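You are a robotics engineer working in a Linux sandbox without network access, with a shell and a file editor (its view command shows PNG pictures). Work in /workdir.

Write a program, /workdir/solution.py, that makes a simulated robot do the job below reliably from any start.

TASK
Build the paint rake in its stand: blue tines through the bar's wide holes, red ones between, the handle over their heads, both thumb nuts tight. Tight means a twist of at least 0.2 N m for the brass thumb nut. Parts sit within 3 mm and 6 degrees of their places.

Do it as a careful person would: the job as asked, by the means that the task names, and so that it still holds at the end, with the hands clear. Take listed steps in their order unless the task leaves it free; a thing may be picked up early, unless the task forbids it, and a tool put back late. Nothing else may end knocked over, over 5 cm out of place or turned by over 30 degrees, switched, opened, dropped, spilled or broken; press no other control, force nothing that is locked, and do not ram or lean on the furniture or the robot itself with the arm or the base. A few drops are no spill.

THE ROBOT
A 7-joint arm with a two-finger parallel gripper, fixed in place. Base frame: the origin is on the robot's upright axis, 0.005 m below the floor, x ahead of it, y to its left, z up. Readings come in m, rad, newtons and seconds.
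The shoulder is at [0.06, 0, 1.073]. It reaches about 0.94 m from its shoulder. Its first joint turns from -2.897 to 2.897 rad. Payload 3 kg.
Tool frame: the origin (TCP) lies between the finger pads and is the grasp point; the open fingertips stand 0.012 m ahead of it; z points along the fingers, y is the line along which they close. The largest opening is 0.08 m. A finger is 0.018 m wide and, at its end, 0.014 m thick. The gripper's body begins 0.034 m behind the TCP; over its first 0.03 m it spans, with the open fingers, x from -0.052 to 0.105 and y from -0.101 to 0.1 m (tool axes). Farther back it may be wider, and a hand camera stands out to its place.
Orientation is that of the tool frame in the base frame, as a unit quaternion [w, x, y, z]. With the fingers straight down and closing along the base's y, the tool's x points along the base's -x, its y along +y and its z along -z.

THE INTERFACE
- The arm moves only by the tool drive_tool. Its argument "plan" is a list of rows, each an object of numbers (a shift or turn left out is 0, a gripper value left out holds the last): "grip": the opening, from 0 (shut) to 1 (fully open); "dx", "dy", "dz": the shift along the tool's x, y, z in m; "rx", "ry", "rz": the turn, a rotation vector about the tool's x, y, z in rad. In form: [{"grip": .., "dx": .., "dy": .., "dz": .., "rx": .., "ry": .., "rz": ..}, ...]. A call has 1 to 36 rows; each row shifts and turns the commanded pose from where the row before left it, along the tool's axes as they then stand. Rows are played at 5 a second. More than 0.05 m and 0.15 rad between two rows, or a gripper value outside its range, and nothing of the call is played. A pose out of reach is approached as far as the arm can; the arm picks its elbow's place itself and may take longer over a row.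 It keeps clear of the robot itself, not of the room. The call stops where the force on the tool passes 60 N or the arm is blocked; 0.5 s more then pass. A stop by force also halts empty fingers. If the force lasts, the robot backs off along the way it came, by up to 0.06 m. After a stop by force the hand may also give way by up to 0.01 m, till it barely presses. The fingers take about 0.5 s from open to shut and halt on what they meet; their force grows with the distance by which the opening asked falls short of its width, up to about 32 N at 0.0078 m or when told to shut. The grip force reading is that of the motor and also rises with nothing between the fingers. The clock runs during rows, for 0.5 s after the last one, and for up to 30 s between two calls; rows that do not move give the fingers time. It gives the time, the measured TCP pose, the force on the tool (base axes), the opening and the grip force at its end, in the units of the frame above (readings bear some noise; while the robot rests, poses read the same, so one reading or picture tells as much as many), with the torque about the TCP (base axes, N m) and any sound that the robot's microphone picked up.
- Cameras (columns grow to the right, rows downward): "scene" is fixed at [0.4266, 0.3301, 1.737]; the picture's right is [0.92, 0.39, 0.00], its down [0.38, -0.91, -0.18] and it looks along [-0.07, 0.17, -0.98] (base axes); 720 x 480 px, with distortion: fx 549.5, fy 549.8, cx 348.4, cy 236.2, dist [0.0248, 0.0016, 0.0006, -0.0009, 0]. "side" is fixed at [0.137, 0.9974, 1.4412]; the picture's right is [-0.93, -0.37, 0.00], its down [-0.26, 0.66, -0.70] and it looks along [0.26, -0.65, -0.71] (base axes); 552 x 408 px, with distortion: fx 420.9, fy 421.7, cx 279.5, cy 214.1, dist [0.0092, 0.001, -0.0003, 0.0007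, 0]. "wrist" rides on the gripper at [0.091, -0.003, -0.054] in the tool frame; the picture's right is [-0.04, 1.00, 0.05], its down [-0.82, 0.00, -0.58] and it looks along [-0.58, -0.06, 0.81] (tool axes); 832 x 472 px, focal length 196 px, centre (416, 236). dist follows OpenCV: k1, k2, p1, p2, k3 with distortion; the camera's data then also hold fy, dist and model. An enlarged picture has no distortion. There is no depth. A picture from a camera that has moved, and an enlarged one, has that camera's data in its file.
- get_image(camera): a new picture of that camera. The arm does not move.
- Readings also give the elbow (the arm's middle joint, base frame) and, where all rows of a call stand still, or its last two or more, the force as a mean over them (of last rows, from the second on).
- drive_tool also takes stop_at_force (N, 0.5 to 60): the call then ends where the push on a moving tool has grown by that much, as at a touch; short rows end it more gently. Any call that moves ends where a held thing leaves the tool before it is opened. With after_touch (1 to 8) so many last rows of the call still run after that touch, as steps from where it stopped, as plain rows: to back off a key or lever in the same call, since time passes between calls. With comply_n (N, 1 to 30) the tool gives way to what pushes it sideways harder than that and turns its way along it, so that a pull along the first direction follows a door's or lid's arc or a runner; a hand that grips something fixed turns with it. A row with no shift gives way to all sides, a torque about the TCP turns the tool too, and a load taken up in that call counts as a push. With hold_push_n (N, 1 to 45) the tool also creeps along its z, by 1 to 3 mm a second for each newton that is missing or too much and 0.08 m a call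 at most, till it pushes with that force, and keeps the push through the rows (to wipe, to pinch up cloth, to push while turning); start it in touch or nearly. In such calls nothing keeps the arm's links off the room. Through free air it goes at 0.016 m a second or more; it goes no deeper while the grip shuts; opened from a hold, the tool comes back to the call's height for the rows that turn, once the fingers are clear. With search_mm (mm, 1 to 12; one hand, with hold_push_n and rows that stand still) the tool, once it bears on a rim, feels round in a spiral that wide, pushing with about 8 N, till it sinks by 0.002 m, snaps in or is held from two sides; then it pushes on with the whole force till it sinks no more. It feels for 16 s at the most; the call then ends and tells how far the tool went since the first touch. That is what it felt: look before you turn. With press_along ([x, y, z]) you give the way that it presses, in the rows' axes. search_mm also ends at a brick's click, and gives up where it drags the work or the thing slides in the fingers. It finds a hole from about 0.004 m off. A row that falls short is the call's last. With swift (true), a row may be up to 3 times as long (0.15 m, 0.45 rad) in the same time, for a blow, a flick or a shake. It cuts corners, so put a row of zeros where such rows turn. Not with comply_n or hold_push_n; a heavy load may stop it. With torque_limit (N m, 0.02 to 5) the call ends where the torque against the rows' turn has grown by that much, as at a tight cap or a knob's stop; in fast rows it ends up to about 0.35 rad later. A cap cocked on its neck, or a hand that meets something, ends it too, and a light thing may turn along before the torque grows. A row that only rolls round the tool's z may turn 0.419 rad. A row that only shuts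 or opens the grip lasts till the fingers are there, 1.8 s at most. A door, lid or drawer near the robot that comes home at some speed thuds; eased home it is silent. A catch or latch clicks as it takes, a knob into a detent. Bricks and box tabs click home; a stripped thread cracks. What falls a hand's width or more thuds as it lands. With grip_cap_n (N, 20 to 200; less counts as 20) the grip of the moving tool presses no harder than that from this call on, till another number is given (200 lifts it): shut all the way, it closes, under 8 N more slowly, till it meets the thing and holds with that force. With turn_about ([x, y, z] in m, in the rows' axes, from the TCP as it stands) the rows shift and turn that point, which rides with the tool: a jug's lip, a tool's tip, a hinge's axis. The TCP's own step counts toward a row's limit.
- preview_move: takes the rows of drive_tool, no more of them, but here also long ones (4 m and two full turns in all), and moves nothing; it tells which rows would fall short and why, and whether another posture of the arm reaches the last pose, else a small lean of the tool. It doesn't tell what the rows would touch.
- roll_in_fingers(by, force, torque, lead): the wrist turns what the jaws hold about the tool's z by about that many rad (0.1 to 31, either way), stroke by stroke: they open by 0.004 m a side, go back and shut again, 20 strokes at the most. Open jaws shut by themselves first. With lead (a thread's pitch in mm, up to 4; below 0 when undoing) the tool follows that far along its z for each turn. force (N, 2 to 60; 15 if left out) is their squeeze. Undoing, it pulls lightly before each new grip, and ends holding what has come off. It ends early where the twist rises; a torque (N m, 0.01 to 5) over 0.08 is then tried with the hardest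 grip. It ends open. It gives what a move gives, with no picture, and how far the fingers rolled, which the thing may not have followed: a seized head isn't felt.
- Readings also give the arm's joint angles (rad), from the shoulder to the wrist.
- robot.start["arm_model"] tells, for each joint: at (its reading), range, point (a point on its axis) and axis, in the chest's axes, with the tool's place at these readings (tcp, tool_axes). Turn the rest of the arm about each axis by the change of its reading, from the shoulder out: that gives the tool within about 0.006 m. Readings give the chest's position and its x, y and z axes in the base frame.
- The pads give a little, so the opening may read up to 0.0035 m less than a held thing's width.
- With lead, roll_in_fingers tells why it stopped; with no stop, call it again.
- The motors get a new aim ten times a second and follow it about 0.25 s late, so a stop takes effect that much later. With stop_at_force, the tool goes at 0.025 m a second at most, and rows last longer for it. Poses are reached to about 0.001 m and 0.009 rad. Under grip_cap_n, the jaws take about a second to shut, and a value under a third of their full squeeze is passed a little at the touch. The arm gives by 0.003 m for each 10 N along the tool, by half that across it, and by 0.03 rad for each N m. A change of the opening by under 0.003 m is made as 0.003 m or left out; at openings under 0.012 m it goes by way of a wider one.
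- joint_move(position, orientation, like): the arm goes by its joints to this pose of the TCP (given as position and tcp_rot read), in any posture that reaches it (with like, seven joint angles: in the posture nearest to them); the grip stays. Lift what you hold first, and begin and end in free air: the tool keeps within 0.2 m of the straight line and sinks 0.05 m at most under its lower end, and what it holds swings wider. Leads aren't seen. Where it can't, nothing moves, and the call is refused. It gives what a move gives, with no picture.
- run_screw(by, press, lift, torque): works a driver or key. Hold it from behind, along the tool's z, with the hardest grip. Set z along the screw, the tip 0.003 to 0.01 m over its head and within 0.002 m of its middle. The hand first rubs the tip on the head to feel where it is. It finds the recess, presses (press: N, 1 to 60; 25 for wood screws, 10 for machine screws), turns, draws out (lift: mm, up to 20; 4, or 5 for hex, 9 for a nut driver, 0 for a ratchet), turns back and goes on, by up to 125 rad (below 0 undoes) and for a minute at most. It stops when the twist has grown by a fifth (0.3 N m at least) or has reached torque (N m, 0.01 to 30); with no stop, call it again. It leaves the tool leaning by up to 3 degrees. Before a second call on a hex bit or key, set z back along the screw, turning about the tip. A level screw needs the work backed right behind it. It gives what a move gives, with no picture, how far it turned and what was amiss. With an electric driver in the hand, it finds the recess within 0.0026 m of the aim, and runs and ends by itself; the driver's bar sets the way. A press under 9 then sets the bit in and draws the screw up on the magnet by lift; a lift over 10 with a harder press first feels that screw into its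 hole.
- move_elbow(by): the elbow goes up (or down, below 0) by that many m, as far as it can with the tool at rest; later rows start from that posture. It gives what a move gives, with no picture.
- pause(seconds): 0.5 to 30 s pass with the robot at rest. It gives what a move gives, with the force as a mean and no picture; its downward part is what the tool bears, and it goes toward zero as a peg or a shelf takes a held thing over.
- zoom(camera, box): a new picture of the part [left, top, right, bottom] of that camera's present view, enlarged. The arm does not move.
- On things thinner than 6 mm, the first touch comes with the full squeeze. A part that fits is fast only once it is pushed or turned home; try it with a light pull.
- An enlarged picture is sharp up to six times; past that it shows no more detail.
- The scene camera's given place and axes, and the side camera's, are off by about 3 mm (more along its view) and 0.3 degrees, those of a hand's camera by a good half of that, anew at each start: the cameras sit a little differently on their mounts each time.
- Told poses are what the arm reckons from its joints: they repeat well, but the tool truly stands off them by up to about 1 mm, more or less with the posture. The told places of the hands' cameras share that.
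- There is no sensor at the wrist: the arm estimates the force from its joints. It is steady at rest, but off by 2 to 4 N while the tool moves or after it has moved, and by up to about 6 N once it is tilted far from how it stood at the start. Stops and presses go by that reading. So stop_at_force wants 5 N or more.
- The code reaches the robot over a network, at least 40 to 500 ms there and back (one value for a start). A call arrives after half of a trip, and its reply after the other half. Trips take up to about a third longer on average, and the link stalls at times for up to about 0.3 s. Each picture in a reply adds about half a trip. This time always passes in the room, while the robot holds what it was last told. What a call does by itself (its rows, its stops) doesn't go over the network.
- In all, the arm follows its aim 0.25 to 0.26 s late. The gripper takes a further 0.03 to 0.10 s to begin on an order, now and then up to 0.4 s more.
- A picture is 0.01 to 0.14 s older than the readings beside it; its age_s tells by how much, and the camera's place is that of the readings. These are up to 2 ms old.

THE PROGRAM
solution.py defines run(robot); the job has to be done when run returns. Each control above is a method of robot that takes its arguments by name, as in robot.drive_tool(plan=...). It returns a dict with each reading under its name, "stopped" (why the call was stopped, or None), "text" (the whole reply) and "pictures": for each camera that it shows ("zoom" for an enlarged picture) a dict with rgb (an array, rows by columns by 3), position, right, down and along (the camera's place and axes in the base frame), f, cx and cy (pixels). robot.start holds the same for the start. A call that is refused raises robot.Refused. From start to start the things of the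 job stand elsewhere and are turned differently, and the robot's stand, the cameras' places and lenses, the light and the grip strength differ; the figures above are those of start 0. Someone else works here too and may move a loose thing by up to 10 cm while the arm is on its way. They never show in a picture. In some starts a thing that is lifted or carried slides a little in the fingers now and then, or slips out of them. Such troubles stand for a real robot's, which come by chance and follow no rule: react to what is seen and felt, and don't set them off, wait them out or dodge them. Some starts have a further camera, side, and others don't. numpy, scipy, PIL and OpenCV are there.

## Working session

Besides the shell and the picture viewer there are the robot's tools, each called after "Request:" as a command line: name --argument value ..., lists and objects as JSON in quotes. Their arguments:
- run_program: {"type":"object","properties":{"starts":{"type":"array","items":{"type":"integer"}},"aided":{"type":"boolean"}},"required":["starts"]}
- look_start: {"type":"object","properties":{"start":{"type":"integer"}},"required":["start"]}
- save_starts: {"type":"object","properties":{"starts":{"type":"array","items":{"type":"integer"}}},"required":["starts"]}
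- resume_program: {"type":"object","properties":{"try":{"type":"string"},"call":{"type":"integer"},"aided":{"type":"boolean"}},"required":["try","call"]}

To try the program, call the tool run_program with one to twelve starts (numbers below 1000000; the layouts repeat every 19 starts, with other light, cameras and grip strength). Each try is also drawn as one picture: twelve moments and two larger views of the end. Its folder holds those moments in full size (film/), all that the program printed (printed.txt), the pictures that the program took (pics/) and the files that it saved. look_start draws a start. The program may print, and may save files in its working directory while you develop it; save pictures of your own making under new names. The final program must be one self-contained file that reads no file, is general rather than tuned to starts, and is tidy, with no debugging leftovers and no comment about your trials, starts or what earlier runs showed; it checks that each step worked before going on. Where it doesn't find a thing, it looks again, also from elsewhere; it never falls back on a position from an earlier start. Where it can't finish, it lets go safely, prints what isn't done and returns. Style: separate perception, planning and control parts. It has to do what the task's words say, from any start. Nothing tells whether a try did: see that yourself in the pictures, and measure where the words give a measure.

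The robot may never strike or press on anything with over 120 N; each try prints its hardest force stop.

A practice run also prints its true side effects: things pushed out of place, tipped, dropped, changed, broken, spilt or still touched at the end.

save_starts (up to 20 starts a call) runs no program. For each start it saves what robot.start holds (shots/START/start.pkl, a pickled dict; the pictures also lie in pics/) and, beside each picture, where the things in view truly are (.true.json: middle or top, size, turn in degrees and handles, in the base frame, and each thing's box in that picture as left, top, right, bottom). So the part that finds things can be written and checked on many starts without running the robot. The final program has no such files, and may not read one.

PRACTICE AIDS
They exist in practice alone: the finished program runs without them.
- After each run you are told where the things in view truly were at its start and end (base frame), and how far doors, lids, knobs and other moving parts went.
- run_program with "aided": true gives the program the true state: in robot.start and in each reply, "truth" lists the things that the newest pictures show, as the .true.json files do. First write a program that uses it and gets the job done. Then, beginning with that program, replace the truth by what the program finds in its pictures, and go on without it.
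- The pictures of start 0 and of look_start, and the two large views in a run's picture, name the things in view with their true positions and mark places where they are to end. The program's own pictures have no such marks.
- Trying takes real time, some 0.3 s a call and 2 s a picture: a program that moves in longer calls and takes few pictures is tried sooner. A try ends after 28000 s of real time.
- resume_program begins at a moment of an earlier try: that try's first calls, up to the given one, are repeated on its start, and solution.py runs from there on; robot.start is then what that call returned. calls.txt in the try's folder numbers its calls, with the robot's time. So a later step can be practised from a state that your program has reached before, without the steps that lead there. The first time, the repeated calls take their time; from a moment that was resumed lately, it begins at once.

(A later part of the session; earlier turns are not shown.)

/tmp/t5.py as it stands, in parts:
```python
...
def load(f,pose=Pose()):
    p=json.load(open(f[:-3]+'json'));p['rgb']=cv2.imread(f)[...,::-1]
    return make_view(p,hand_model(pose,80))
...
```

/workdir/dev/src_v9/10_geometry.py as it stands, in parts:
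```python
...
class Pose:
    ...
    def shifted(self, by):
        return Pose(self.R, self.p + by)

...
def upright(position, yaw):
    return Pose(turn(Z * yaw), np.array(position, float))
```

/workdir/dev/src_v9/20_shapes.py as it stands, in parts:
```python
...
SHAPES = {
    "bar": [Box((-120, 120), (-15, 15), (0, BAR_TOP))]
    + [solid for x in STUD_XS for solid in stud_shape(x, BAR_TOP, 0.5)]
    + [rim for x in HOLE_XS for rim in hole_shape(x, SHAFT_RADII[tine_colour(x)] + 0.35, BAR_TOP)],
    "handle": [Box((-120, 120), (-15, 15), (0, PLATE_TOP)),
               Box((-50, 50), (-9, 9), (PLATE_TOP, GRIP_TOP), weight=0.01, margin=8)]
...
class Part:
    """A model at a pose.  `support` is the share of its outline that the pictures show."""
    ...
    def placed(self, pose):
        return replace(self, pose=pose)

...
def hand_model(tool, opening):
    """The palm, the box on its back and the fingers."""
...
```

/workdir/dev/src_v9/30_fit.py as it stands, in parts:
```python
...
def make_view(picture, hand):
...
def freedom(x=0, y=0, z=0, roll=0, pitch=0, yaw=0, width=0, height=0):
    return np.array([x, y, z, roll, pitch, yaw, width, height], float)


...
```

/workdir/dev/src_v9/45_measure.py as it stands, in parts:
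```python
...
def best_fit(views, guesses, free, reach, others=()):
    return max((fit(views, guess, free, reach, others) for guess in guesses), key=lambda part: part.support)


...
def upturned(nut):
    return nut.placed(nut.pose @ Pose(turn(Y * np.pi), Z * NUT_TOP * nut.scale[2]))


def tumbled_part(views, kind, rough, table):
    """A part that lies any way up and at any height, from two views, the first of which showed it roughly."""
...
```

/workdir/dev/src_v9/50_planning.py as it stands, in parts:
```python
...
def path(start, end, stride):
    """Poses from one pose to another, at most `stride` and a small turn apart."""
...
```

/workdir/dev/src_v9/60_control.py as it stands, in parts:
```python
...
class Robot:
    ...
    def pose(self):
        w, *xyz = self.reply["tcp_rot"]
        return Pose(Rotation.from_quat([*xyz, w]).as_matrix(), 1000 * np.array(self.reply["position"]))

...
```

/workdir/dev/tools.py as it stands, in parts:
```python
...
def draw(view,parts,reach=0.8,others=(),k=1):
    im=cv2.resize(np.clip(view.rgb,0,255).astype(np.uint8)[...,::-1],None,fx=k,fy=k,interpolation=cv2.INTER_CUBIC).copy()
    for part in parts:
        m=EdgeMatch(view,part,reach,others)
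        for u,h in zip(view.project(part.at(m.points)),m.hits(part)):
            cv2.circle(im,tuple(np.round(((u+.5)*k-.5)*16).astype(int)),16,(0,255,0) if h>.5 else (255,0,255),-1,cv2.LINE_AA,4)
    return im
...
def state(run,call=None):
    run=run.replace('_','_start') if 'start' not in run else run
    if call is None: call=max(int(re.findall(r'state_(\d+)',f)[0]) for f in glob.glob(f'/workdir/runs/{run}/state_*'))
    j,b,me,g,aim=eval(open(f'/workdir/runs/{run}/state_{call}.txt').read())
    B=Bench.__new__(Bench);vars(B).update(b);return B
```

Request:
run_program --starts '[178,179,180,181,182,183,184,185,186,187,188,189]'

```text
start 178: the program ran to its end; ended at 622 s after 407 calls; force stops 0; side effects: none; picture: runs/052_start178/film.png
truly, at the start (base frame, m): grey rake stand middle [0.483, 0.457, 0.83], turned -41.0 degrees; rake bar middle [0.44, 0.333, 0.822], turned -50.0 degrees; broad blue tine middle [0.292, 0.595, 0.832], turned -162.0 degrees; fine red tine middle [0.272, 0.632, 0.832], turned -160.0 degrees; fine red tine middle [0.312, 0.558, 0.832], turned -96.0 degrees; fine red tine middle [0.332, 0.617, 0.832], turned 64.0 degrees; fine red tine middle [0.352, 0.58, 0.832], turned 41.0 degrees; broad blue tine middle [0.312, 0.654, 0.832], turned -64.0 degrees; rake handle middle [0.668, 0.153, 0.818], turned -45.0 degrees; brass thumb nut middle [0.688, 0.382, 0.804], turned -98.0 degrees; brass thumb nut middle [0.669, 0.26, 0.804], turned -107.0 degrees; tine block middle [0.312, 0.606, 0.823], turned -62.0 degrees; rubber dabber middle [0.543, 0.603, 0.84], turned -55.0 degrees
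truly, at the end (base frame, m): grey rake stand middle [0.483, 0.457, 0.83], turned -41.0 degrees; rake bar middle [0.483, 0.458, 0.88], turned -42.0 degrees; broad blue tine middle [0.428, 0.506, 0.852], turned 174.0 degrees; fine red tine middle [0.493, 0.448, 0.852], turned 152.0 degrees; fine red tine middle [0.45, 0.487, 0.852], turned -143.0 degrees; fine red tine middle [0.515, 0.429, 0.852], turned 58.0 degrees; fine red tine middle [0.472, 0.467, 0.852], turned 83.0 degrees; broad blue tine middle [0.537, 0.409, 0.852], turned -76.0 degrees; rake handle middle [0.482, 0.458, 0.903], turned -42.0 degrees; brass thumb nut middle [0.561, 0.388, 0.898], turned -132.0 degrees; brass thumb nut middle [0.404, 0.527, 0.898], turned -58.0 degrees; rubber dabber middle [0.543, 0.603, 0.84], turned -55.0 degrees; tine block middle [0.312, 0.606, 0.823], turned -62.0 degrees; teaspoon middle [0.459, 0.708, 0.808], turned -51.0 degrees; plastic paint spreader middle [0.617, 0.663, 0.805], turned -53.0 degrees; fork middle [0.504, 0.714, 0.811], turned -55.0 degrees
The nuts held twists of 0.42 and 0.31 N m.
The rake is built and both nuts are tight.

start 179: the program ran to its end; ended at 603 s after 394 calls; force stops 0; side effects: none; picture: runs/052_start179/film.png
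truly, at the start (base frame, m): grey rake stand middle [0.427, 0.474, 0.916], turned -41.0 degrees; rake bar middle [0.322, 0.437, 0.906], turned -38.0 degrees; broad blue tine middle [0.217, 0.642, 0.918], turned -174.0 degrees; fine red tine middle [0.186, 0.673, 0.918], turned -135.0 degrees; fine red tine middle [0.247, 0.611, 0.918], turned -47.0 degrees; fine red tine middle [0.251, 0.676, 0.918], turned 35.0 degrees; fine red tine middle [0.282, 0.645, 0.918], turned -119.0 degrees; broad blue tine middle [0.22, 0.707, 0.918], turned 135.0 degrees; rake handle middle [0.581, 0.17, 0.901], turned -41.0 degrees; brass thumb nut middle [0.603, 0.422, 0.886], turned -22.0 degrees; brass thumb nut middle [0.62, 0.286, 0.886], turned -39.0 degrees; brush pot middle [0.786, 0.252, 0.937], turned 70.0 degrees
truly, at the end (base frame, m): grey rake stand middle [0.427, 0.475, 0.916], turned -41.0 degrees; rake bar middle [0.427, 0.474, 0.972], turned -41.0 degrees; broad blue tine middle [0.37, 0.524, 0.941], turned 147.0 degrees; fine red tine middle [0.439, 0.465, 0.941], turned 173.0 degrees; fine red tine middle [0.392, 0.505, 0.941], turned -98.0 degrees; fine red tine middle [0.462, 0.445, 0.941], turned 35.0 degrees; fine red tine middle [0.416, 0.484, 0.941], turned -128.0 degrees; broad blue tine middle [0.485, 0.424, 0.941], turned 134.0 degrees; rake handle middle [0.427, 0.475, 0.998], turned -41.0 degrees; brass thumb nut middle [0.51, 0.402, 0.991], turned -49.0 degrees; brass thumb nut middle [0.345, 0.546, 0.992], turned -4.0 degrees; white-tipped stir stick middle [0.619, 0.6, 0.946], turned 143.0 degrees; rubber dabber middle [0.441, 0.684, 0.928], turned -37.0 degrees; white paint cup middle [0.634, 0.589, 0.926], turned -57.0 degrees; tine block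 middle [0.234, 0.659, 0.907], turned -45.0 degrees; teaspoon middle [0.333, 0.755, 0.89], turned -33.0 degrees
The nuts held twists of 0.76 and 0.43 N m.
The rake is built and both nuts are tight.

start 180: the program ran to its end; ended at 911 s after 489 calls; force stops 0; side effects: none; picture: runs/052_start180/film.png
truly, at the start (base frame, m): grey rake stand middle [0.376, 0.548, 0.789], turned 129.0 degrees; rake bar middle [0.214, 0.505, 0.781], turned -30.0 degrees; broad blue tine middle [0.139, 0.71, 0.791], turned -39.0 degrees; fine red tine middle [0.113, 0.745, 0.791], turned 41.0 degrees; fine red tine middle [0.165, 0.674, 0.791], turned -84.0 degrees; fine red tine middle [0.178, 0.738, 0.791], turned 155.0 degrees; fine red tine middle [0.204, 0.703, 0.791], turned -61.0 degrees; broad blue tine middle [0.152, 0.774, 0.791], turned 83.0 degrees; rake handle middle [0.591, 0.282, 0.777], turned -21.0 degrees; brass thumb nut middle [0.567, 0.419, 0.764], turned 64.0 degrees; brass thumb nut middle [0.624, 0.385, 0.764], turned 12.0 degrees; tine block middle [0.159, 0.724, 0.782], turned -54.0 degrees
truly, at the end (base frame, m): grey rake stand middle [0.376, 0.547, 0.789], turned 129.0 degrees; rake bar middle [0.376, 0.547, 0.836], turned -52.0 degrees; broad blue tine middle [0.329, 0.607, 0.81], turned -85.0 degrees; fine red tine middle [0.386, 0.534, 0.81], turned -9.0 degrees; fine red tine middle [0.348, 0.583, 0.81], turned -133.0 degrees; fine red tine middle [0.406, 0.51, 0.81], turned 155.0 degrees; fine red tine middle [0.367, 0.559, 0.81], turned -51.0 degrees; broad blue tine middle [0.425, 0.486, 0.81], turned 78.0 degrees; rake handle middle [0.377, 0.546, 0.858], turned -51.0 degrees; brass thumb nut middle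 [0.445, 0.46, 0.852], turned -22.0 degrees; brass thumb nut middle [0.308, 0.633, 0.853], turned 43.0 degrees; white-tipped stir stick middle [0.55, 0.65, 0.83], turned 146.0 degrees; white paint cup middle [0.566, 0.639, 0.809], turned -54.0 degrees; rubber dabber middle [0.378, 0.761, 0.798], turned -41.0 degrees; plastic paint spreader middle [0.43, 0.832, 0.764], turned -39.0 degrees; tine block middle [0.159, 0.725, 0.782], turned -54.0 degrees
the second nut: a move was cut short (stopped in row 8: the held thing left the tool; the commanded pose is now the measured one)
The nuts held twists of 0.65 and 0.38 N m.
The rake is built and both nuts are tight.

start 181: the program ran to its end; ended at 708 s after 443 calls; force stops 0; side effects: none; picture: runs/052_start181/film.png
truly, at the start (base frame, m): grey rake stand middle [0.417, 0.479, 0.913], turned -38.0 degrees; rake bar middle [0.374, 0.355, 0.904], turned -30.0 degrees; broad blue tine middle [0.145, 0.556, 0.915], turned -172.0 degrees; fine red tine middle [0.102, 0.556, 0.915], turned 48.0 degrees; fine red tine middle [0.189, 0.556, 0.915], turned -104.0 degrees; fine red tine middle [0.146, 0.604, 0.915], turned 140.0 degrees; fine red tine middle [0.19, 0.604, 0.915], turned 114.0 degrees; broad blue tine middle [0.102, 0.604, 0.915], turned 4.0 degrees; rake handle middle [0.639, 0.229, 0.9], turned -31.0 degrees; brass thumb nut middle [0.577, 0.402, 0.886], turned -42.0 degrees; brass thumb nut middle [0.651, 0.385, 0.886], turned 38.0 degrees
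truly, at the end (base frame, m): grey rake stand middle [0.417, 0.479, 0.913], turned -38.0 degrees; rake bar middle [0.417, 0.479, 0.964], turned -38.0 degrees; broad blue tine middle [0.357, 0.527, 0.935], turned -173.0 degrees; fine red tine middle [0.381, 0.508, 0.935], turned 61.0 degrees; fine red tine middle [0.406, 0.489, 0.935], turned -94.0 degrees; fine red tine middle [0.429, 0.47, 0.935], turned 129.0 degrees; fine red tine middle [0.453, 0.45, 0.935], turned 113.0 degrees; broad blue tine middle [0.478, 0.431, 0.935], turned 2.0 degrees; rake handle middle [0.418, 0.479, 0.987], turned -38.0 degrees; brass thumb nut middle [0.504, 0.411, 0.982], turned 72.0 degrees; brass thumb nut middle [0.331, 0.547, 0.982], turned 18.0 degrees; rubber dabber middle [0.407, 0.68, 0.926], turned -46.0 degrees; white-tipped stir stick middle [0.671, 0.519, 0.947], turned -147.0 degrees; white paint cup middle [0.687, 0.528, 0.927], turned 13.0 degrees; plastic paint spreader middle [0.472, 0.752, 0.887], turned -44.0 degrees; fork middle [0.344, 0.792, 0.893], turned -46.0 degrees
The nuts held twists of 0.41 and 0.37 N m.
The rake is built and both nuts are tight.

start 182: the program ran to its end; ended at 787 s after 510 calls; force stops 0; side effects: none; picture: runs/052_start182/film.png
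truly, at the start (base frame, m): grey rake stand middle [0.547, 0.351, 0.83], turned -42.0 degrees; rake bar middle [0.393, 0.306, 0.822], turned -62.0 degrees; broad blue tine middle [0.304, 0.491, 0.831], turned 0.0 degrees; fine red tine middle [0.283, 0.524, 0.831], turned -3.0 degrees; fine red tine middle [0.324, 0.457, 0.831], turned 19.0 degrees; fine red tine middle [0.34, 0.513, 0.831], turned 23.0 degrees; fine red tine middle [0.361, 0.48, 0.831], turned 1.0 degrees; broad blue tine middle [0.32, 0.547, 0.831], turned -8.0 degrees; rake handle middle [0.593, 0.081, 0.818], turned -44.0 degrees; brass thumb nut middle [0.497, 0.248, 0.806], turned -47.0 degrees; brass thumb nut middle [0.623, 0.151, 0.806], turned -79.0 degrees; white-tipped stir stick middle [0.757, 0.299, 0.86], turned 149.0 degrees; tine block middle [0.322, 0.502, 0.823], turned -58.0 degrees; white paint cup middle [0.771, 0.29, 0.842], turned -51.0 degrees; rubber dabber middle [0.539, 0.526, 0.842], turned -97.0 degrees
truly, at the end (base frame, m): grey rake stand middle [0.547, 0.35, 0.83], turned -42.0 degrees; rake bar middle [0.548, 0.35, 0.874], turned -43.0 degrees; broad blue tine middle [0.497, 0.397, 0.849], turned -21.0 degrees; fine red tine middle [0.558, 0.341, 0.849], turned -48.0 degrees; fine red tine middle [0.518, 0.378, 0.849], turned -22.0 degrees; fine red tine middle [0.579, 0.322, 0.849], turned 22.0 degrees; fine red tine middle [0.538, 0.36, 0.849], turned 13.0 degrees; broad blue tine middle [0.599, 0.304, 0.849], turned -10.0 degrees; rake handle middle [0.548, 0.35, 0.895], turned -43.0 degrees; brass thumb nut middle [0.62, 0.283, 0.89], turned 165.0 degrees; brass thumb nut middle [0.475, 0.417, 0.89], turned -125.0 degrees; tall clear cup middle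 [0.753, 0.395, 0.857], turned -113.0 degrees; rubber dabber middle [0.539, 0.526, 0.842], turned -97.0 degrees; white-tipped stir stick middle [0.757, 0.299, 0.86], turned 149.0 degrees; plastic paint spreader middle [0.616, 0.522, 0.807], turned -95.0 degrees; white paint cup middle [0.771, 0.29, 0.842], turned -51.0 degrees
the second nut: a move was cut short (stopped in row 4: the held thing left the tool; the commanded pose is now the measured one)
The nuts held twists of 0.48 and 0.36 N m.
The rake is built and both nuts are tight.

start 183: the program ran to its end; ended at 978 s after 526 calls; force stops 0; side effects: none; picture: runs/052_start183/film.png
truly, at the start (base frame, m): grey rake stand middle [0.499, 0.602, 0.817], turned -39.0 degrees; rake bar middle [0.484, 0.467, 0.809], turned -27.0 degrees; broad blue tine middle [0.277, 0.674, 0.819], turned -31.0 degrees; fine red tine middle [0.258, 0.705, 0.819], turned -27.0 degrees; fine red tine middle [0.296, 0.643, 0.819], turned 165.0 degrees; fine red tine middle [0.311, 0.695, 0.819], turned -171.0 degrees; fine red tine middle [0.33, 0.664, 0.819], turned -67.0 degrees; broad blue tine middle [0.292, 0.726, 0.819], turned 43.0 degrees; rake handle middle [0.729, 0.353, 0.805], turned -52.0 degrees; brass thumb nut middle [0.712, 0.529, 0.791], turned 7.0 degrees; brass thumb nut middle [0.789, 0.477, 0.791], turned -46.0 degrees
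truly, at the end (base frame, m): grey rake stand middle [0.5, 0.6, 0.817], turned -39.0 degrees; rake bar middle [0.5, 0.6, 0.866], turned -39.0 degrees; broad blue tine middle [0.451, 0.64, 0.839], turned -50.0 degrees; fine red tine middle [0.511, 0.592, 0.839], turned -76.0 degrees; fine red tine middle [0.471, 0.624, 0.839], turned 105.0 degrees; fine red tine middle [0.53, 0.576, 0.839], turned -164.0 degrees; fine red tine middle [0.491, 0.608, 0.839], turned -50.0 degrees; broad blue tine middle [0.549, 0.559, 0.839], turned 40.0 degrees; rake handle middle [0.501, 0.6, 0.888], turned -39.0 degrees; brass thumb nut middle [0.43, 0.657, 0.884], turned -100.0 degrees; brass thumb nut middle [0.571, 0.543, 0.883], turned 38.0 degrees; rubber dabber middle [0.503, 0.812, 0.824], turned -34.0 degrees; white-tipped stir stick middle [0.756, 0.709, 0.844], turned 131.0 degrees; tine block middle [0.294, 0.685, 0.81], turned -59.0 degrees; white paint cup middle [0.767, 0.697, 0.827], turned -68.0 degrees; teaspoon middle [0.398, 0.873, 0.796], turned -30.0 degrees
The nuts held twists of 0.56 and 0.47 N m.
The rake is built and both nuts are tight.

start 184: the program ran to its end; ended at 661 s after 380 calls; force stops 0; side effects: none; picture: runs/052_start184/film.png
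truly, at the start (base frame, m): grey rake stand middle [0.345, 0.649, 0.716], turned -45.0 degrees; rake bar middle [0.278, 0.558, 0.709], turned -27.0 degrees; broad blue tine middle [0.123, 0.717, 0.717], turned -37.0 degrees; fine red tine middle [0.097, 0.742, 0.717], turned 85.0 degrees; fine red tine middle [0.148, 0.691, 0.717], turned -116.0 degrees; fine red tine middle [0.151, 0.745, 0.717], turned -32.0 degrees; fine red tine middle [0.176, 0.72, 0.717], turned 80.0 degrees; broad blue tine middle [0.125, 0.771, 0.717], turned -173.0 degrees; rake handle middle [0.498, 0.458, 0.705], turned -31.0 degrees; brass thumb nut middle [0.533, 0.601, 0.695], turned -49.0 degrees; brass thumb nut middle [0.481, 0.554, 0.695], turned -84.0 degrees; brush pot middle [0.748, 0.286, 0.743], turned 29.0 degrees; white-tipped stir stick middle [0.519, 0.759, 0.756], turned -167.0 degrees
truly, at the end (base frame, m): grey rake stand middle [0.345, 0.649, 0.716], turned -45.0 degrees; rake bar middle [0.345, 0.65, 0.755], turned -46.0 degrees; broad blue tine middle [0.302, 0.695, 0.733], turned -37.0 degrees; fine red tine middle [0.354, 0.641, 0.733], turned 11.0 degrees; fine red tine middle [0.319, 0.677, 0.733], turned -50.0 degrees; fine red tine middle [0.372, 0.622, 0.733], turned -32.0 degrees; fine red tine middle [0.337, 0.658, 0.733], turned 80.0 degrees; broad blue tine middle [0.39, 0.604, 0.733], turned -172.0 degrees; rake handle middle [0.346, 0.649, 0.774], turned -46.0 degrees; brass thumb nut middle [0.251, 0.572, 0.695], turned 67.0 degrees; brass thumb nut middle [0.408, 0.585, 0.771], turned 81.0 degrees; tine block middle [0.137, 0.732, 0.71], turned -45.0 degrees; white-tipped stir stick middle [0.52, 0.759, 0.755], turned -167.0 degrees; rubber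 dabber middle [0.355, 0.861, 0.728], turned -33.0 degrees; white paint cup middle [0.536, 0.763, 0.736], turned -7.0 degrees; teaspoon middle [0.252, 0.919, 0.698], turned -29.0 degrees
the second nut: a move was cut short (stopped in row 5: the held thing left the tool; the commanded pose is now the measured one)
the second nut: the part does not lie as it was seen
the second nut: the part does not lie as it was seen
the second nut: the part does not lie as it was seen
the second nut: the part does not lie as it was seen
the second nut: the part does not lie as it was seen
the second nut: the part does not lie as it was seen
the second nut: the part does not lie as it was seen
Not done: the second nut, tightening the nuts, the last check

start 185: the program ran to its end; ended at 957 s after 540 calls; force stops 0; side effects: none; picture: runs/052_start185/film.png
truly, at the start (base frame, m): grey rake stand middle [0.701, 0.316, 0.951], turned -68.0 degrees; rake bar middle [0.581, 0.252, 0.942], turned -55.0 degrees; broad blue tine middle [0.55, 0.512, 0.953], turned -175.0 degrees; fine red tine middle [0.517, 0.538, 0.953], turned 109.0 degrees; fine red tine middle [0.582, 0.485, 0.953], turned 106.0 degrees; fine red tine middle [0.578, 0.547, 0.953], turned -74.0 degrees; fine red tine middle [0.611, 0.521, 0.953], turned 66.0 degrees; broad blue tine middle [0.546, 0.573, 0.953], turned 105.0 degrees; rake handle middle [0.82, 0.001, 0.937], turned -38.0 degrees; brass thumb nut middle [0.847, 0.187, 0.921], turned -44.0 degrees; brass thumb nut middle [0.891, 0.118, 0.921], turned -75.0 degrees
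truly, at the end (base frame, m): grey rake stand middle [0.701, 0.316, 0.951], turned -68.0 degrees; rake bar middle [0.7, 0.316, 1.007], turned -68.0 degrees; broad blue tine middle [0.673, 0.383, 0.976], turned -166.0 degrees; fine red tine middle [0.684, 0.357, 0.976], turned 144.0 degrees; fine red tine middle [0.695, 0.33, 0.976], turned 135.0 degrees; fine red tine middle [0.705, 0.303, 0.976], turned -75.0 degrees; fine red tine middle [0.716, 0.276, 0.976], turned 81.0 degrees; broad blue tine middle [0.727, 0.249, 0.976], turned 101.0 degrees; rake handle middle [0.701, 0.316, 1.033], turned 112.0 degrees; brass thumb nut middle [0.739, 0.22, 1.027], turned 29.0 degrees; brass thumb nut middle [0.661, 0.412, 1.027], turned 179.0 degrees; white-tipped stir stick middle [0.921, 0.353, 0.99], turned 166.0 degrees; rubber dabber middle [0.805, 0.485, 0.96], turned -49.0 degrees; white paint cup middle [0.94, 0.348, 0.967], turned -34.0 degrees; teaspoon middle [0.709, 0.583, 0.926], turned -45.0 degrees; tine block middle [0.564, 0.529, 0.943], turned -39.0 degrees
The nuts held twists of 0.33 and 0.32 N m.
The rake is built and both nuts are tight.

start 186: the program ran to its end; ended at 807 s after 474 calls; force stops 0; side effects: none; picture: runs/052_start186/film.png
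truly, at the start (base frame, m): grey rake stand middle [0.6, 0.527, 0.749], turned -14.0 degrees; rake bar middle [0.446, 0.485, 0.741], turned -33.0 degrees; broad blue tine middle [0.379, 0.667, 0.751], turned 47.0 degrees; fine red tine middle [0.35, 0.695, 0.751], turned 27.0 degrees; fine red tine middle [0.408, 0.638, 0.751], turned -63.0 degrees; fine red tine middle [0.411, 0.699, 0.751], turned -59.0 degrees; fine red tine middle [0.44, 0.67, 0.751], turned 15.0 degrees; broad blue tine middle [0.382, 0.727, 0.751], turned -121.0 degrees; rake handle middle [0.731, 0.286, 0.738], turned -29.0 degrees; brass thumb nut middle [0.794, 0.453, 0.725], turned -9.0 degrees; brass thumb nut middle [0.826, 0.403, 0.725], turned -177.0 degrees
truly, at the end (base frame, m): grey rake stand middle [0.58, 0.512, 0.749], turned -15.0 degrees; rake bar middle [0.58, 0.512, 0.793], turned -16.0 degrees; broad blue tine middle [0.512, 0.531, 0.769], turned 39.0 degrees; fine red tine middle [0.566, 0.515, 0.769], turned -4.0 degrees; fine red tine middle [0.539, 0.523, 0.769], turned -93.0 degrees; fine red tine middle [0.622, 0.5, 0.768], turned -49.0 degrees; fine red tine middle [0.593, 0.508, 0.769], turned 25.0 degrees; broad blue tine middle [0.649, 0.493, 0.768], turned -122.0 degrees; rake handle middle [0.581, 0.512, 0.814], turned -16.0 degrees; brass thumb nut middle [0.482, 0.539, 0.809], turned 67.0 degrees; brass thumb nut middle [0.678, 0.484, 0.808], turned -133.0 degrees; rubber dabber middle [0.545, 0.665, 0.757], turned -73.0 degrees; white-tipped stir stick middle [0.765, 0.594, 0.784], turned 156.0 degrees; white paint cup middle [0.78, 0.587, 0.765], turned -43.0 degrees; plastic paint spreader middle [0.628, 0.696, 0.726], turned -71.0 degrees; fork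 middle [0.544, 0.773, 0.731], turned -73.0 degrees
The nuts held twists of 0.58 and 0.38 N m.
The rake is built and both nuts are tight.

start 187: the program ran to its end; ended at 731 s after 459 calls; force stops 0; side effects: none; picture: runs/052_start187/film.png
truly, at the start (base frame, m): grey rake stand middle [0.594, 0.247, 0.817], turned -66.0 degrees; rake bar middle [0.485, 0.236, 0.809], turned -63.0 degrees; broad blue tine middle [0.458, 0.507, 0.819], turned -70.0 degrees; fine red tine middle [0.432, 0.538, 0.819], turned 46.0 degrees; fine red tine middle [0.485, 0.475, 0.819], turned 20.0 degrees; fine red tine middle [0.493, 0.536, 0.819], turned -177.0 degrees; fine red tine middle [0.52, 0.504, 0.819], turned -43.0 degrees; broad blue tine middle [0.466, 0.567, 0.819], turned 139.0 degrees; rake handle middle [0.648, 0.008, 0.805], turned -55.0 degrees; brass thumb nut middle [0.74, 0.114, 0.792], turned -24.0 degrees; brass thumb nut middle [0.712, 0.212, 0.792], turned -66.0 degrees; tine block middle [0.476, 0.521, 0.81], turned -50.0 degrees
truly, at the end (base frame, m): grey rake stand middle [0.594, 0.248, 0.817], turned -66.0 degrees; rake bar middle [0.594, 0.247, 0.864], turned -66.0 degrees; broad blue tine middle [0.565, 0.313, 0.838], turned -54.0 degrees; fine red tine middle [0.588, 0.261, 0.838], turned 80.0 degrees; fine red tine middle [0.577, 0.287, 0.838], turned 66.0 degrees; fine red tine middle [0.612, 0.208, 0.838], turned -178.0 degrees; fine red tine middle [0.6, 0.235, 0.838], turned -40.0 degrees; broad blue tine middle [0.623, 0.181, 0.838], turned 142.0 degrees; rake handle middle [0.595, 0.247, 0.886], turned -66.0 degrees; brass thumb nut middle [0.552, 0.342, 0.881], turned 2.0 degrees; brass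 thumb nut middle [0.636, 0.153, 0.881], turned 86.0 degrees; white-tipped stir stick middle [0.833, 0.349, 0.852], turned 97.0 degrees; white paint cup middle [0.835, 0.332, 0.832], turned -103.0 degrees; rubber dabber middle [0.716, 0.478, 0.829], turned -42.0 degrees; tine block middle [0.475, 0.522, 0.81], turned -53.0 degrees; teaspoon middle [0.612, 0.562, 0.796], turned -38.0 degrees
tine 1 (blue): a move was cut short (stopped in row 4: the held thing left the tool; the commanded pose is now the measured one)
The nuts held twists of 0.46 and 0.40 N m.
The rake is built and both nuts are tight.

start 188: the program ran to its end; ended at 667 s after 438 calls; force stops 0; side effects: none; picture: runs/052_start188/film.png
truly, at the start (base frame, m): grey rake stand middle [0.572, 0.514, 0.829], turned -36.0 degrees; rake bar middle [0.39, 0.499, 0.821], turned -43.0 degrees; broad blue tine middle [0.344, 0.657, 0.831], turned 156.0 degrees; fine red tine middle [0.32, 0.69, 0.831], turned -171.0 degrees; fine red tine middle [0.369, 0.623, 0.831], turned -139.0 degrees; fine red tine middle [0.381, 0.683, 0.831], turned 129.0 degrees; fine red tine middle [0.405, 0.65, 0.831], turned -137.0 degrees; broad blue tine middle [0.357, 0.717, 0.831], turned -30.0 degrees; rake handle middle [0.69, 0.227, 0.817], turned -30.0 degrees; brass thumb nut middle [0.733, 0.381, 0.803], turned 108.0 degrees; brass thumb nut middle [0.686, 0.354, 0.803], turned -67.0 degrees
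truly, at the end (base frame, m): grey rake stand middle [0.572, 0.514, 0.829], turned -36.0 degrees; rake bar middle [0.572, 0.513, 0.877], turned -37.0 degrees; broad blue tine middle [0.514, 0.556, 0.85], turned 134.0 degrees; fine red tine middle [0.583, 0.505, 0.85], turned 155.0 degrees; fine red tine middle [0.537, 0.54, 0.85], turned -180.0 degrees; fine red tine middle [0.607, 0.487, 0.85], turned 130.0 degrees; fine red tine middle [0.561, 0.522, 0.85], turned -112.0 degrees; broad blue tine middle [0.63, 0.469, 0.85], turned -29.0 degrees; rake handle middle [0.573, 0.514, 0.899], turned -37.0 degrees; brass thumb nut middle [0.655, 0.451, 0.894], turned 134.0 degrees; brass thumb nut middle [0.489, 0.575, 0.895], turned 95.0 degrees; white-tipped stir stick middle [0.719, 0.559, 0.865], turned 157.0 degrees; white paint cup middle [0.736, 0.552, 0.844], turned -43.0 degrees; rubber dabber middle [0.573, 0.661, 0.836], turned -49.0 degrees; plastic paint spreader middle [0.64, 0.728, 0.804], turned -47.0 degrees; tall clear cup middle [0.827, 0.629, 0.855], turned -99.0 degrees
the second nut: the part does not lie as it was seen
The nuts held twists of 0.34 and 0.35 N m.
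The rake is built and both nuts are tight.

start 189: the program ran to its end; ended at 797 s after 617 calls; force stops 0; side effects: none; picture: runs/052_start189/film.png
truly, at the start (base frame, m): grey rake stand middle [0.366, 0.473, 0.798], turned -36.0 degrees; rake bar middle [0.318, 0.381, 0.79], turned -46.0 degrees; broad blue tine middle [0.243, 0.619, 0.8], turned -85.0 degrees; fine red tine middle [0.218, 0.645, 0.8], turned -34.0 degrees; fine red tine middle [0.267, 0.594, 0.8], turned 19.0 degrees; fine red tine middle [0.271, 0.646, 0.8], turned 16.0 degrees; fine red tine middle [0.295, 0.621, 0.8], turned -158.0 degrees; broad blue tine middle [0.246, 0.672, 0.8], turned -100.0 degrees; rake handle middle [0.508, 0.209, 0.785], turned -49.0 degrees; brass thumb nut middle [0.512, 0.317, 0.772], turned -101.0 degrees; brass thumb nut middle [0.538, 0.402, 0.772], turned -49.0 degrees; white-tipped stir stick middle [0.587, 0.515, 0.832], turned 161.0 degrees; white paint cup middle [0.604, 0.509, 0.812], turned -39.0 degrees; rubber dabber middle [0.451, 0.643, 0.803], turned -48.0 degrees; tine block middle [0.257, 0.633, 0.791], turned -46.0 degrees; tall clear cup middle [0.637, 0.635, 0.825], turned 2.0 degrees
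truly, at the end (base frame, m): grey rake stand middle [0.366, 0.473, 0.798], turned -36.0 degrees; rake bar middle [0.366, 0.473, 0.847], turned -36.0 degrees; broad blue tine middle [0.316, 0.509, 0.82], turned -115.0 degrees; fine red tine middle [0.356, 0.48, 0.82], turned -95.0 degrees; fine red tine middle [0.335, 0.494, 0.82], turned 99.0 degrees; fine red tine middle [0.396, 0.451, 0.82], turned 16.0 degrees; fine red tine middle [0.375, 0.465, 0.82], turned -159.0 degrees; broad blue tine middle [0.416, 0.436, 0.82], turned -91.0 degrees; rake handle middle [0.366, 0.473, 0.87], turned -36.0 degrees; brass thumb nut middle [0.294, 0.524, 0.864], turned -10.0 degrees; brass thumb nut middle [0.437, 0.421, 0.864], turned 128.0 degrees; white-tipped stir stick middle [0.587, 0.515, 0.832], turned 161.0 degrees; rubber dabber middle [0.451, 0.643, 0.803], turned -48.0 degrees; tine block middle [0.257, 0.633, 0.791], turned -47.0 degrees; white paint cup middle [0.604, 0.509, 0.812], turned -39.0 degrees; teaspoon middle [0.363, 0.728, 0.775], turned -44.0 degrees
the handle: the part does not lie as it was seen
The nuts held twists of 0.27 and 0.29 N m.
The rake is built and both nuts are tight.
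```

```bash
cd /workdir && ls runs/052_start184/pics/*.png | wc -l; ls runs/052_start184/pics/*.png | tail -12; tail -25 runs/052_start184/calls.txt | cut -c1-160; cat dev/pics.py; N=$(ls runs/052_start184/pics/*.png | grep -v '/000' | wc -l); python3 dev/pics.py 052_start184 /tmp/x.png $((N-1)) $((N-2)) $((N-3)) $((N-4)) $((N-5)) $((N-6)) || python3 dev/pics.py 052_184 /tmp/x.png $((N-1)) $((N-2)) $((N-3)) $((N-4)) $((N-5)) $((N-6))
```

```text
104
runs/052_start184/pics/390_zoom.png
runs/052_start184/pics/393_zoom.png
runs/052_start184/pics/397_zoom.png
runs/052_start184/pics/400_zoom.png
runs/052_start184/pics/403_zoom.png
runs/052_start184/pics/406_zoom.png
runs/052_start184/pics/409_zoom.png
runs/052_start184/pics/413_zoom.png
runs/052_start184/pics/416_zoom.png
runs/052_start184/pics/419_zoom.png
runs/052_start184/pics/421_zoom.png
runs/052_start184/pics/425_zoom.png
356 614.4 s drive_tool
357 614.5 s zoom
358 617.6 s drive_tool
359 617.6 s zoom
360 623.0 s drive_tool
361 627.8 s drive_tool
362 627.9 s zoom
363 629.8 s drive_tool
364 631.8 s drive_tool
365 633.8 s drive_tool
366 633.9 s zoom
367 637.2 s drive_tool
368 638.8 s drive_tool
369 638.9 s zoom
370 640.4 s drive_tool
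371 642.4 s drive_tool
372 642.5 s zoom
373 645.5 s drive_tool
374 645.6 s zoom
375 650.6 s drive_tool
376 655.4 s drive_tool
377 655.5 s zoom
378 657.4 s drive_tool
379 659.4 s drive_tool
380 661.0 s drive_tool
import sys, glob, cv2, numpy as np
run=sys.argv[1].replace('_','_start'); out=sys.argv[2]; idx=[int(a) for a in sys.argv[3:]]
fs=[f for f in sorted(glob.glob(f'/workdir/runs/{run}/pics/*.png'), key=lambda f:int(f.split('/')[-1].split('_')[0])) if not f.split('/')[-1].startswith('000')]
ims=[]
for i in idx:
    im=cv2.resize(cv2.imread(fs[i]),(760,431)); cv2.putText(im,f'{i} '+fs[i].split('/')[-1],(8,22),0,0.7,(0,255,255),2); ims.append(im)
if len(ims)%2: ims.append(ims[0]*0)
cv2.imwrite(out,np.vstack([np.hstack(ims[i:i+2]) for i in range(0,len(ims),2)]))Traceback (most recent call last):
  File "/workdir/dev/pics.py", line 6, in <module>
    im=cv2.resize(cv2.imread(fs[i]),(760,431)); cv2.putText(im,f'{i} '+fs[i].split('/')[-1],(8,22),0,0.7,(0,255,255),2); ims.append(im)
                             ~~^^^
IndexError: list index out of range
```

View /tmp/x.png

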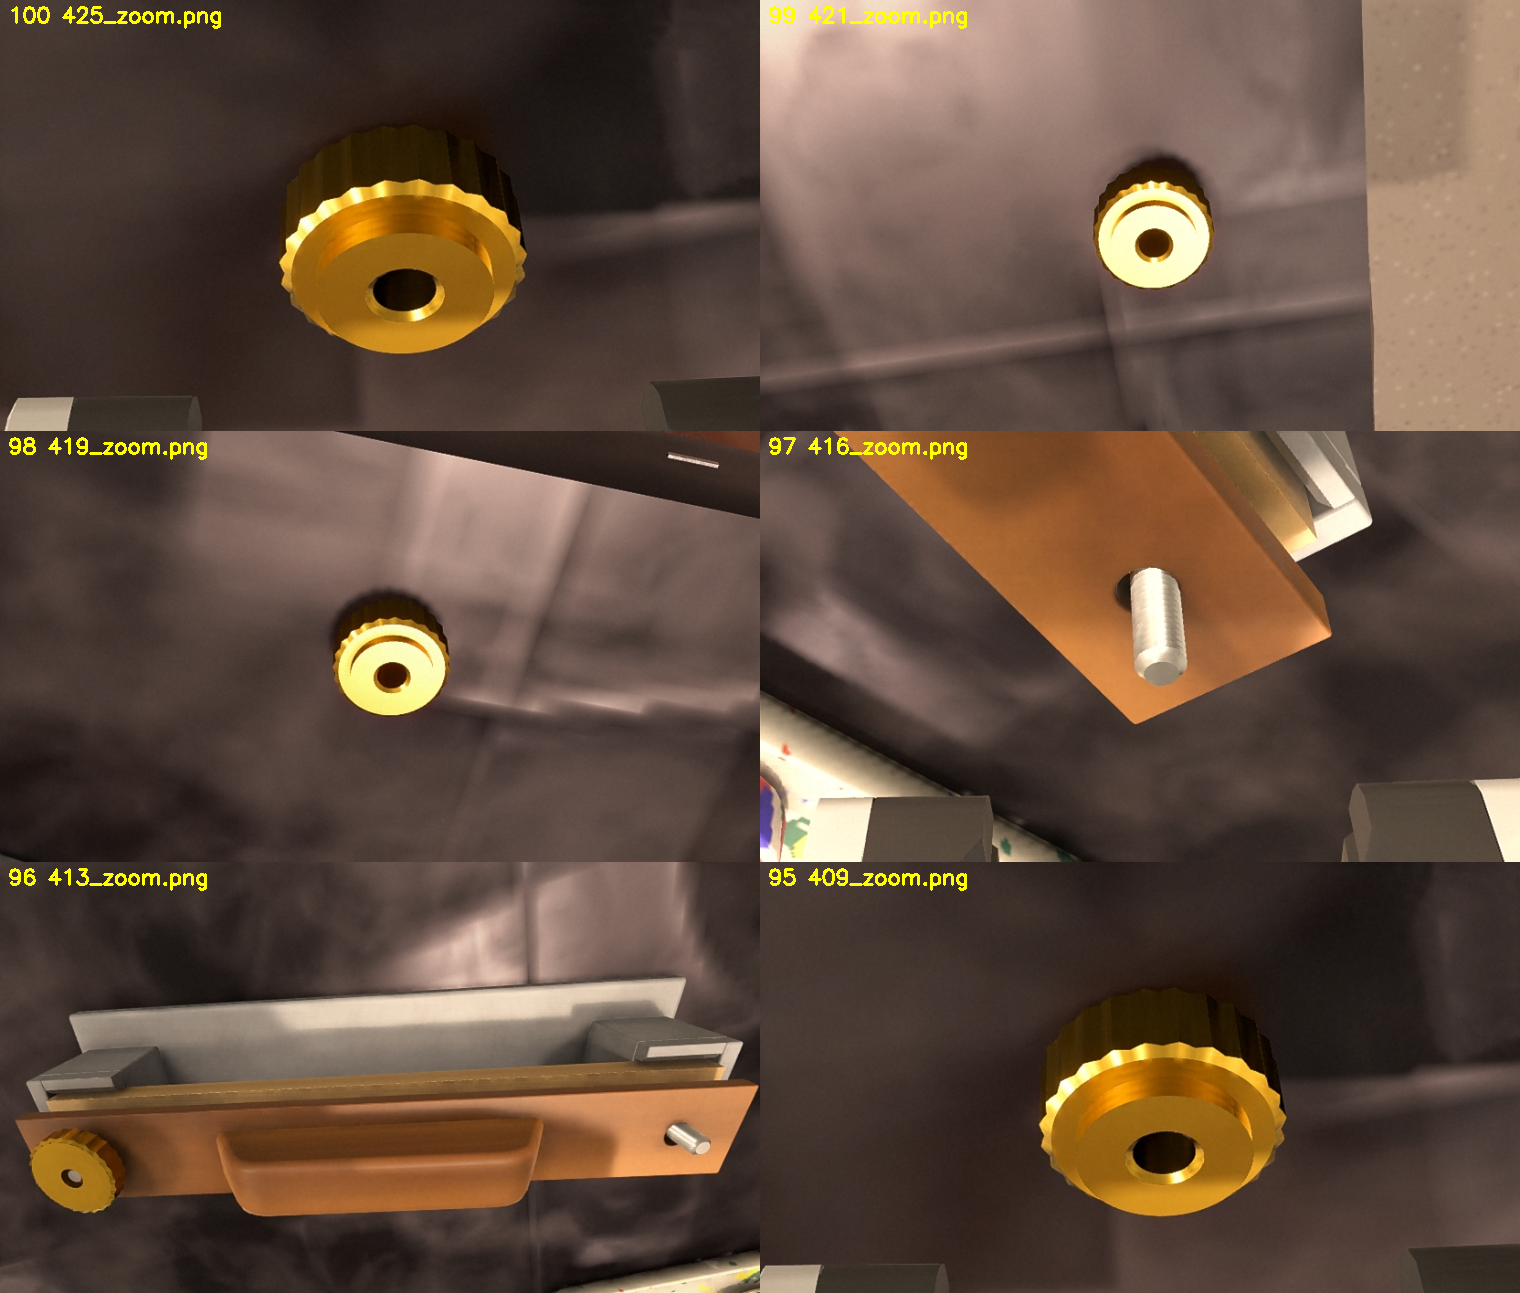

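```bash
cd /workdir && grep calibrated runs/049_start165/log.txt; grep -n "def detect_dropped" -A32 src/40_detect.py; grep -n "def confirmed" -A22 src/40_detect.py; grep -n "^TUMBLE" src/*.py; cat > /tmp/a.py <<'E'
import sys;sys.path.insert(0,'dev')
from tools import *
B=state('049_165')
def V(n):
    f=f'runs/052_start184/pics/{n}_zoom.png';p=json.load(open(f[:-3]+'json'));p['rgb']=cv2.imread(f)[...,::-1]
    return make_view(p,hand_model(Pose(p=np.array([0,0,5000.])),80))
vs=[V(n) for n in (419,421,425)]
up=Part(SHAPES['nut'],upright(np.array([251,572,B.table]),0),B.scale)
ims=[]
for g in (up,upturned(up)):
    row=[]
    for v in vs:
        p=best_fit([v],[g.placed(g.pose.shifted(np.array([a,b,0.]))) for a in (-3,0,3) for b in (-3,0,3)],freedom(3,3,3),2)
        print(round(p.support,2),p.pose.p,end=' | ');row.append(cv2.resize(draw(v,[p]),(700,397)))
    print();ims.append(np.hstack(row))
cv2.imwrite('/tmp/x.png',np.vstack(ims))
p=tumbled_part(vs[:2],'nut',up,B.table);print(p.support,p.pose.tilt,p.pose.p)
E
python3 /tmp/a.py
```

```text
calibrated [-2.17 -2.67 -2.49] [ 1.11 -2.   -0.71] <bar [278.07 557.62 688.68] yaw 152.59 tilt 0.0 sup 0.91> [90.53 90.53 85.01]
233:def detect_dropped(view, kind, table, scale):
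234-    """Parts of a kind that lie any way up, on the table or on something else."""
235-    if kind not in TUMBLES:
236-        return []
237-    guesses = [replace(along_sight(view, guess, scale[0] / guess.scale[0]), scale=scale)
238-               for guess in patch_guesses(view, kind, table, scale, (1, 1.5), TUMBLES[kind])]
239-    parts = [fit([view], guess, TUMBLED, 6 if kind in PLATES else 3) for guess in guesses]
240-    return convincing(view, kind, [part for part in parts if -25 < part.foot - table < 120])
241-
242-
209:def confirmed(view, kind, guesses, slack=0.0):
210-    """Those of some level guesses that can be slid to fit the view."""
211-    free = freedom(15, 15, yaw=0 if kind == "nut" else 0.15, width=slack)
212-    return convincing(view, kind, [fit([view], guess, free, 4 if kind == "nut" else 6) for guess in guesses])
213-
214-
215-def detect(view, kind, around, scale):
216-    """Upright parts of a kind on the table, within some 400 mm of a point on it."""
217-    if kind not in FACE_LEVELS:
218-        return []
219-    guesses = patch_guesses(view, kind, around[2], scale, (1, 1)) + edge_guesses(view, kind, around, scale)
220-    return confirmed(view, kind, [guess for guess in guesses if length(guess.pose.p - around) < 550])
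221-
222-
223-def along_sight(view, part, factor):
224-    """The part at `factor` times its distance from the camera."""
225-    return part.placed(part.pose.shifted((factor - 1) * (part.pose.p - view.camera.p)))
226-
227-
228-def in_line(view, part, other):
229-    """Whether two parts are at the same place in a view."""
230-    return length(np.cross(unit(part.middle - view.camera.p), other.middle - view.camera.p)) < 10
231-
src/40_detect.py:41:TUMBLED = freedom(10, 10, 10, 0.2, 0.2, 0.2)
src/40_detect.py:43:TUMBLES = {**{kind: [turn(Y * pitch) @ turn(X * roll) for pitch, roll in product((0, -0.28, 0.28), rolls)]
0.82 [249.42 572.26 689.76] | 0.84 [249.84 570.92 689.98] | 0.75 [249.27 572.74 690.24] | 
0.83 [249.35 572.02 704.42] | 0.81 [249.93 570.86 704.4 ] | 0.92 [249.05 572.62 704.7 ] | 
0.7189992445411982 0.14020530633118633 [248.91 572.8  690.22]
```

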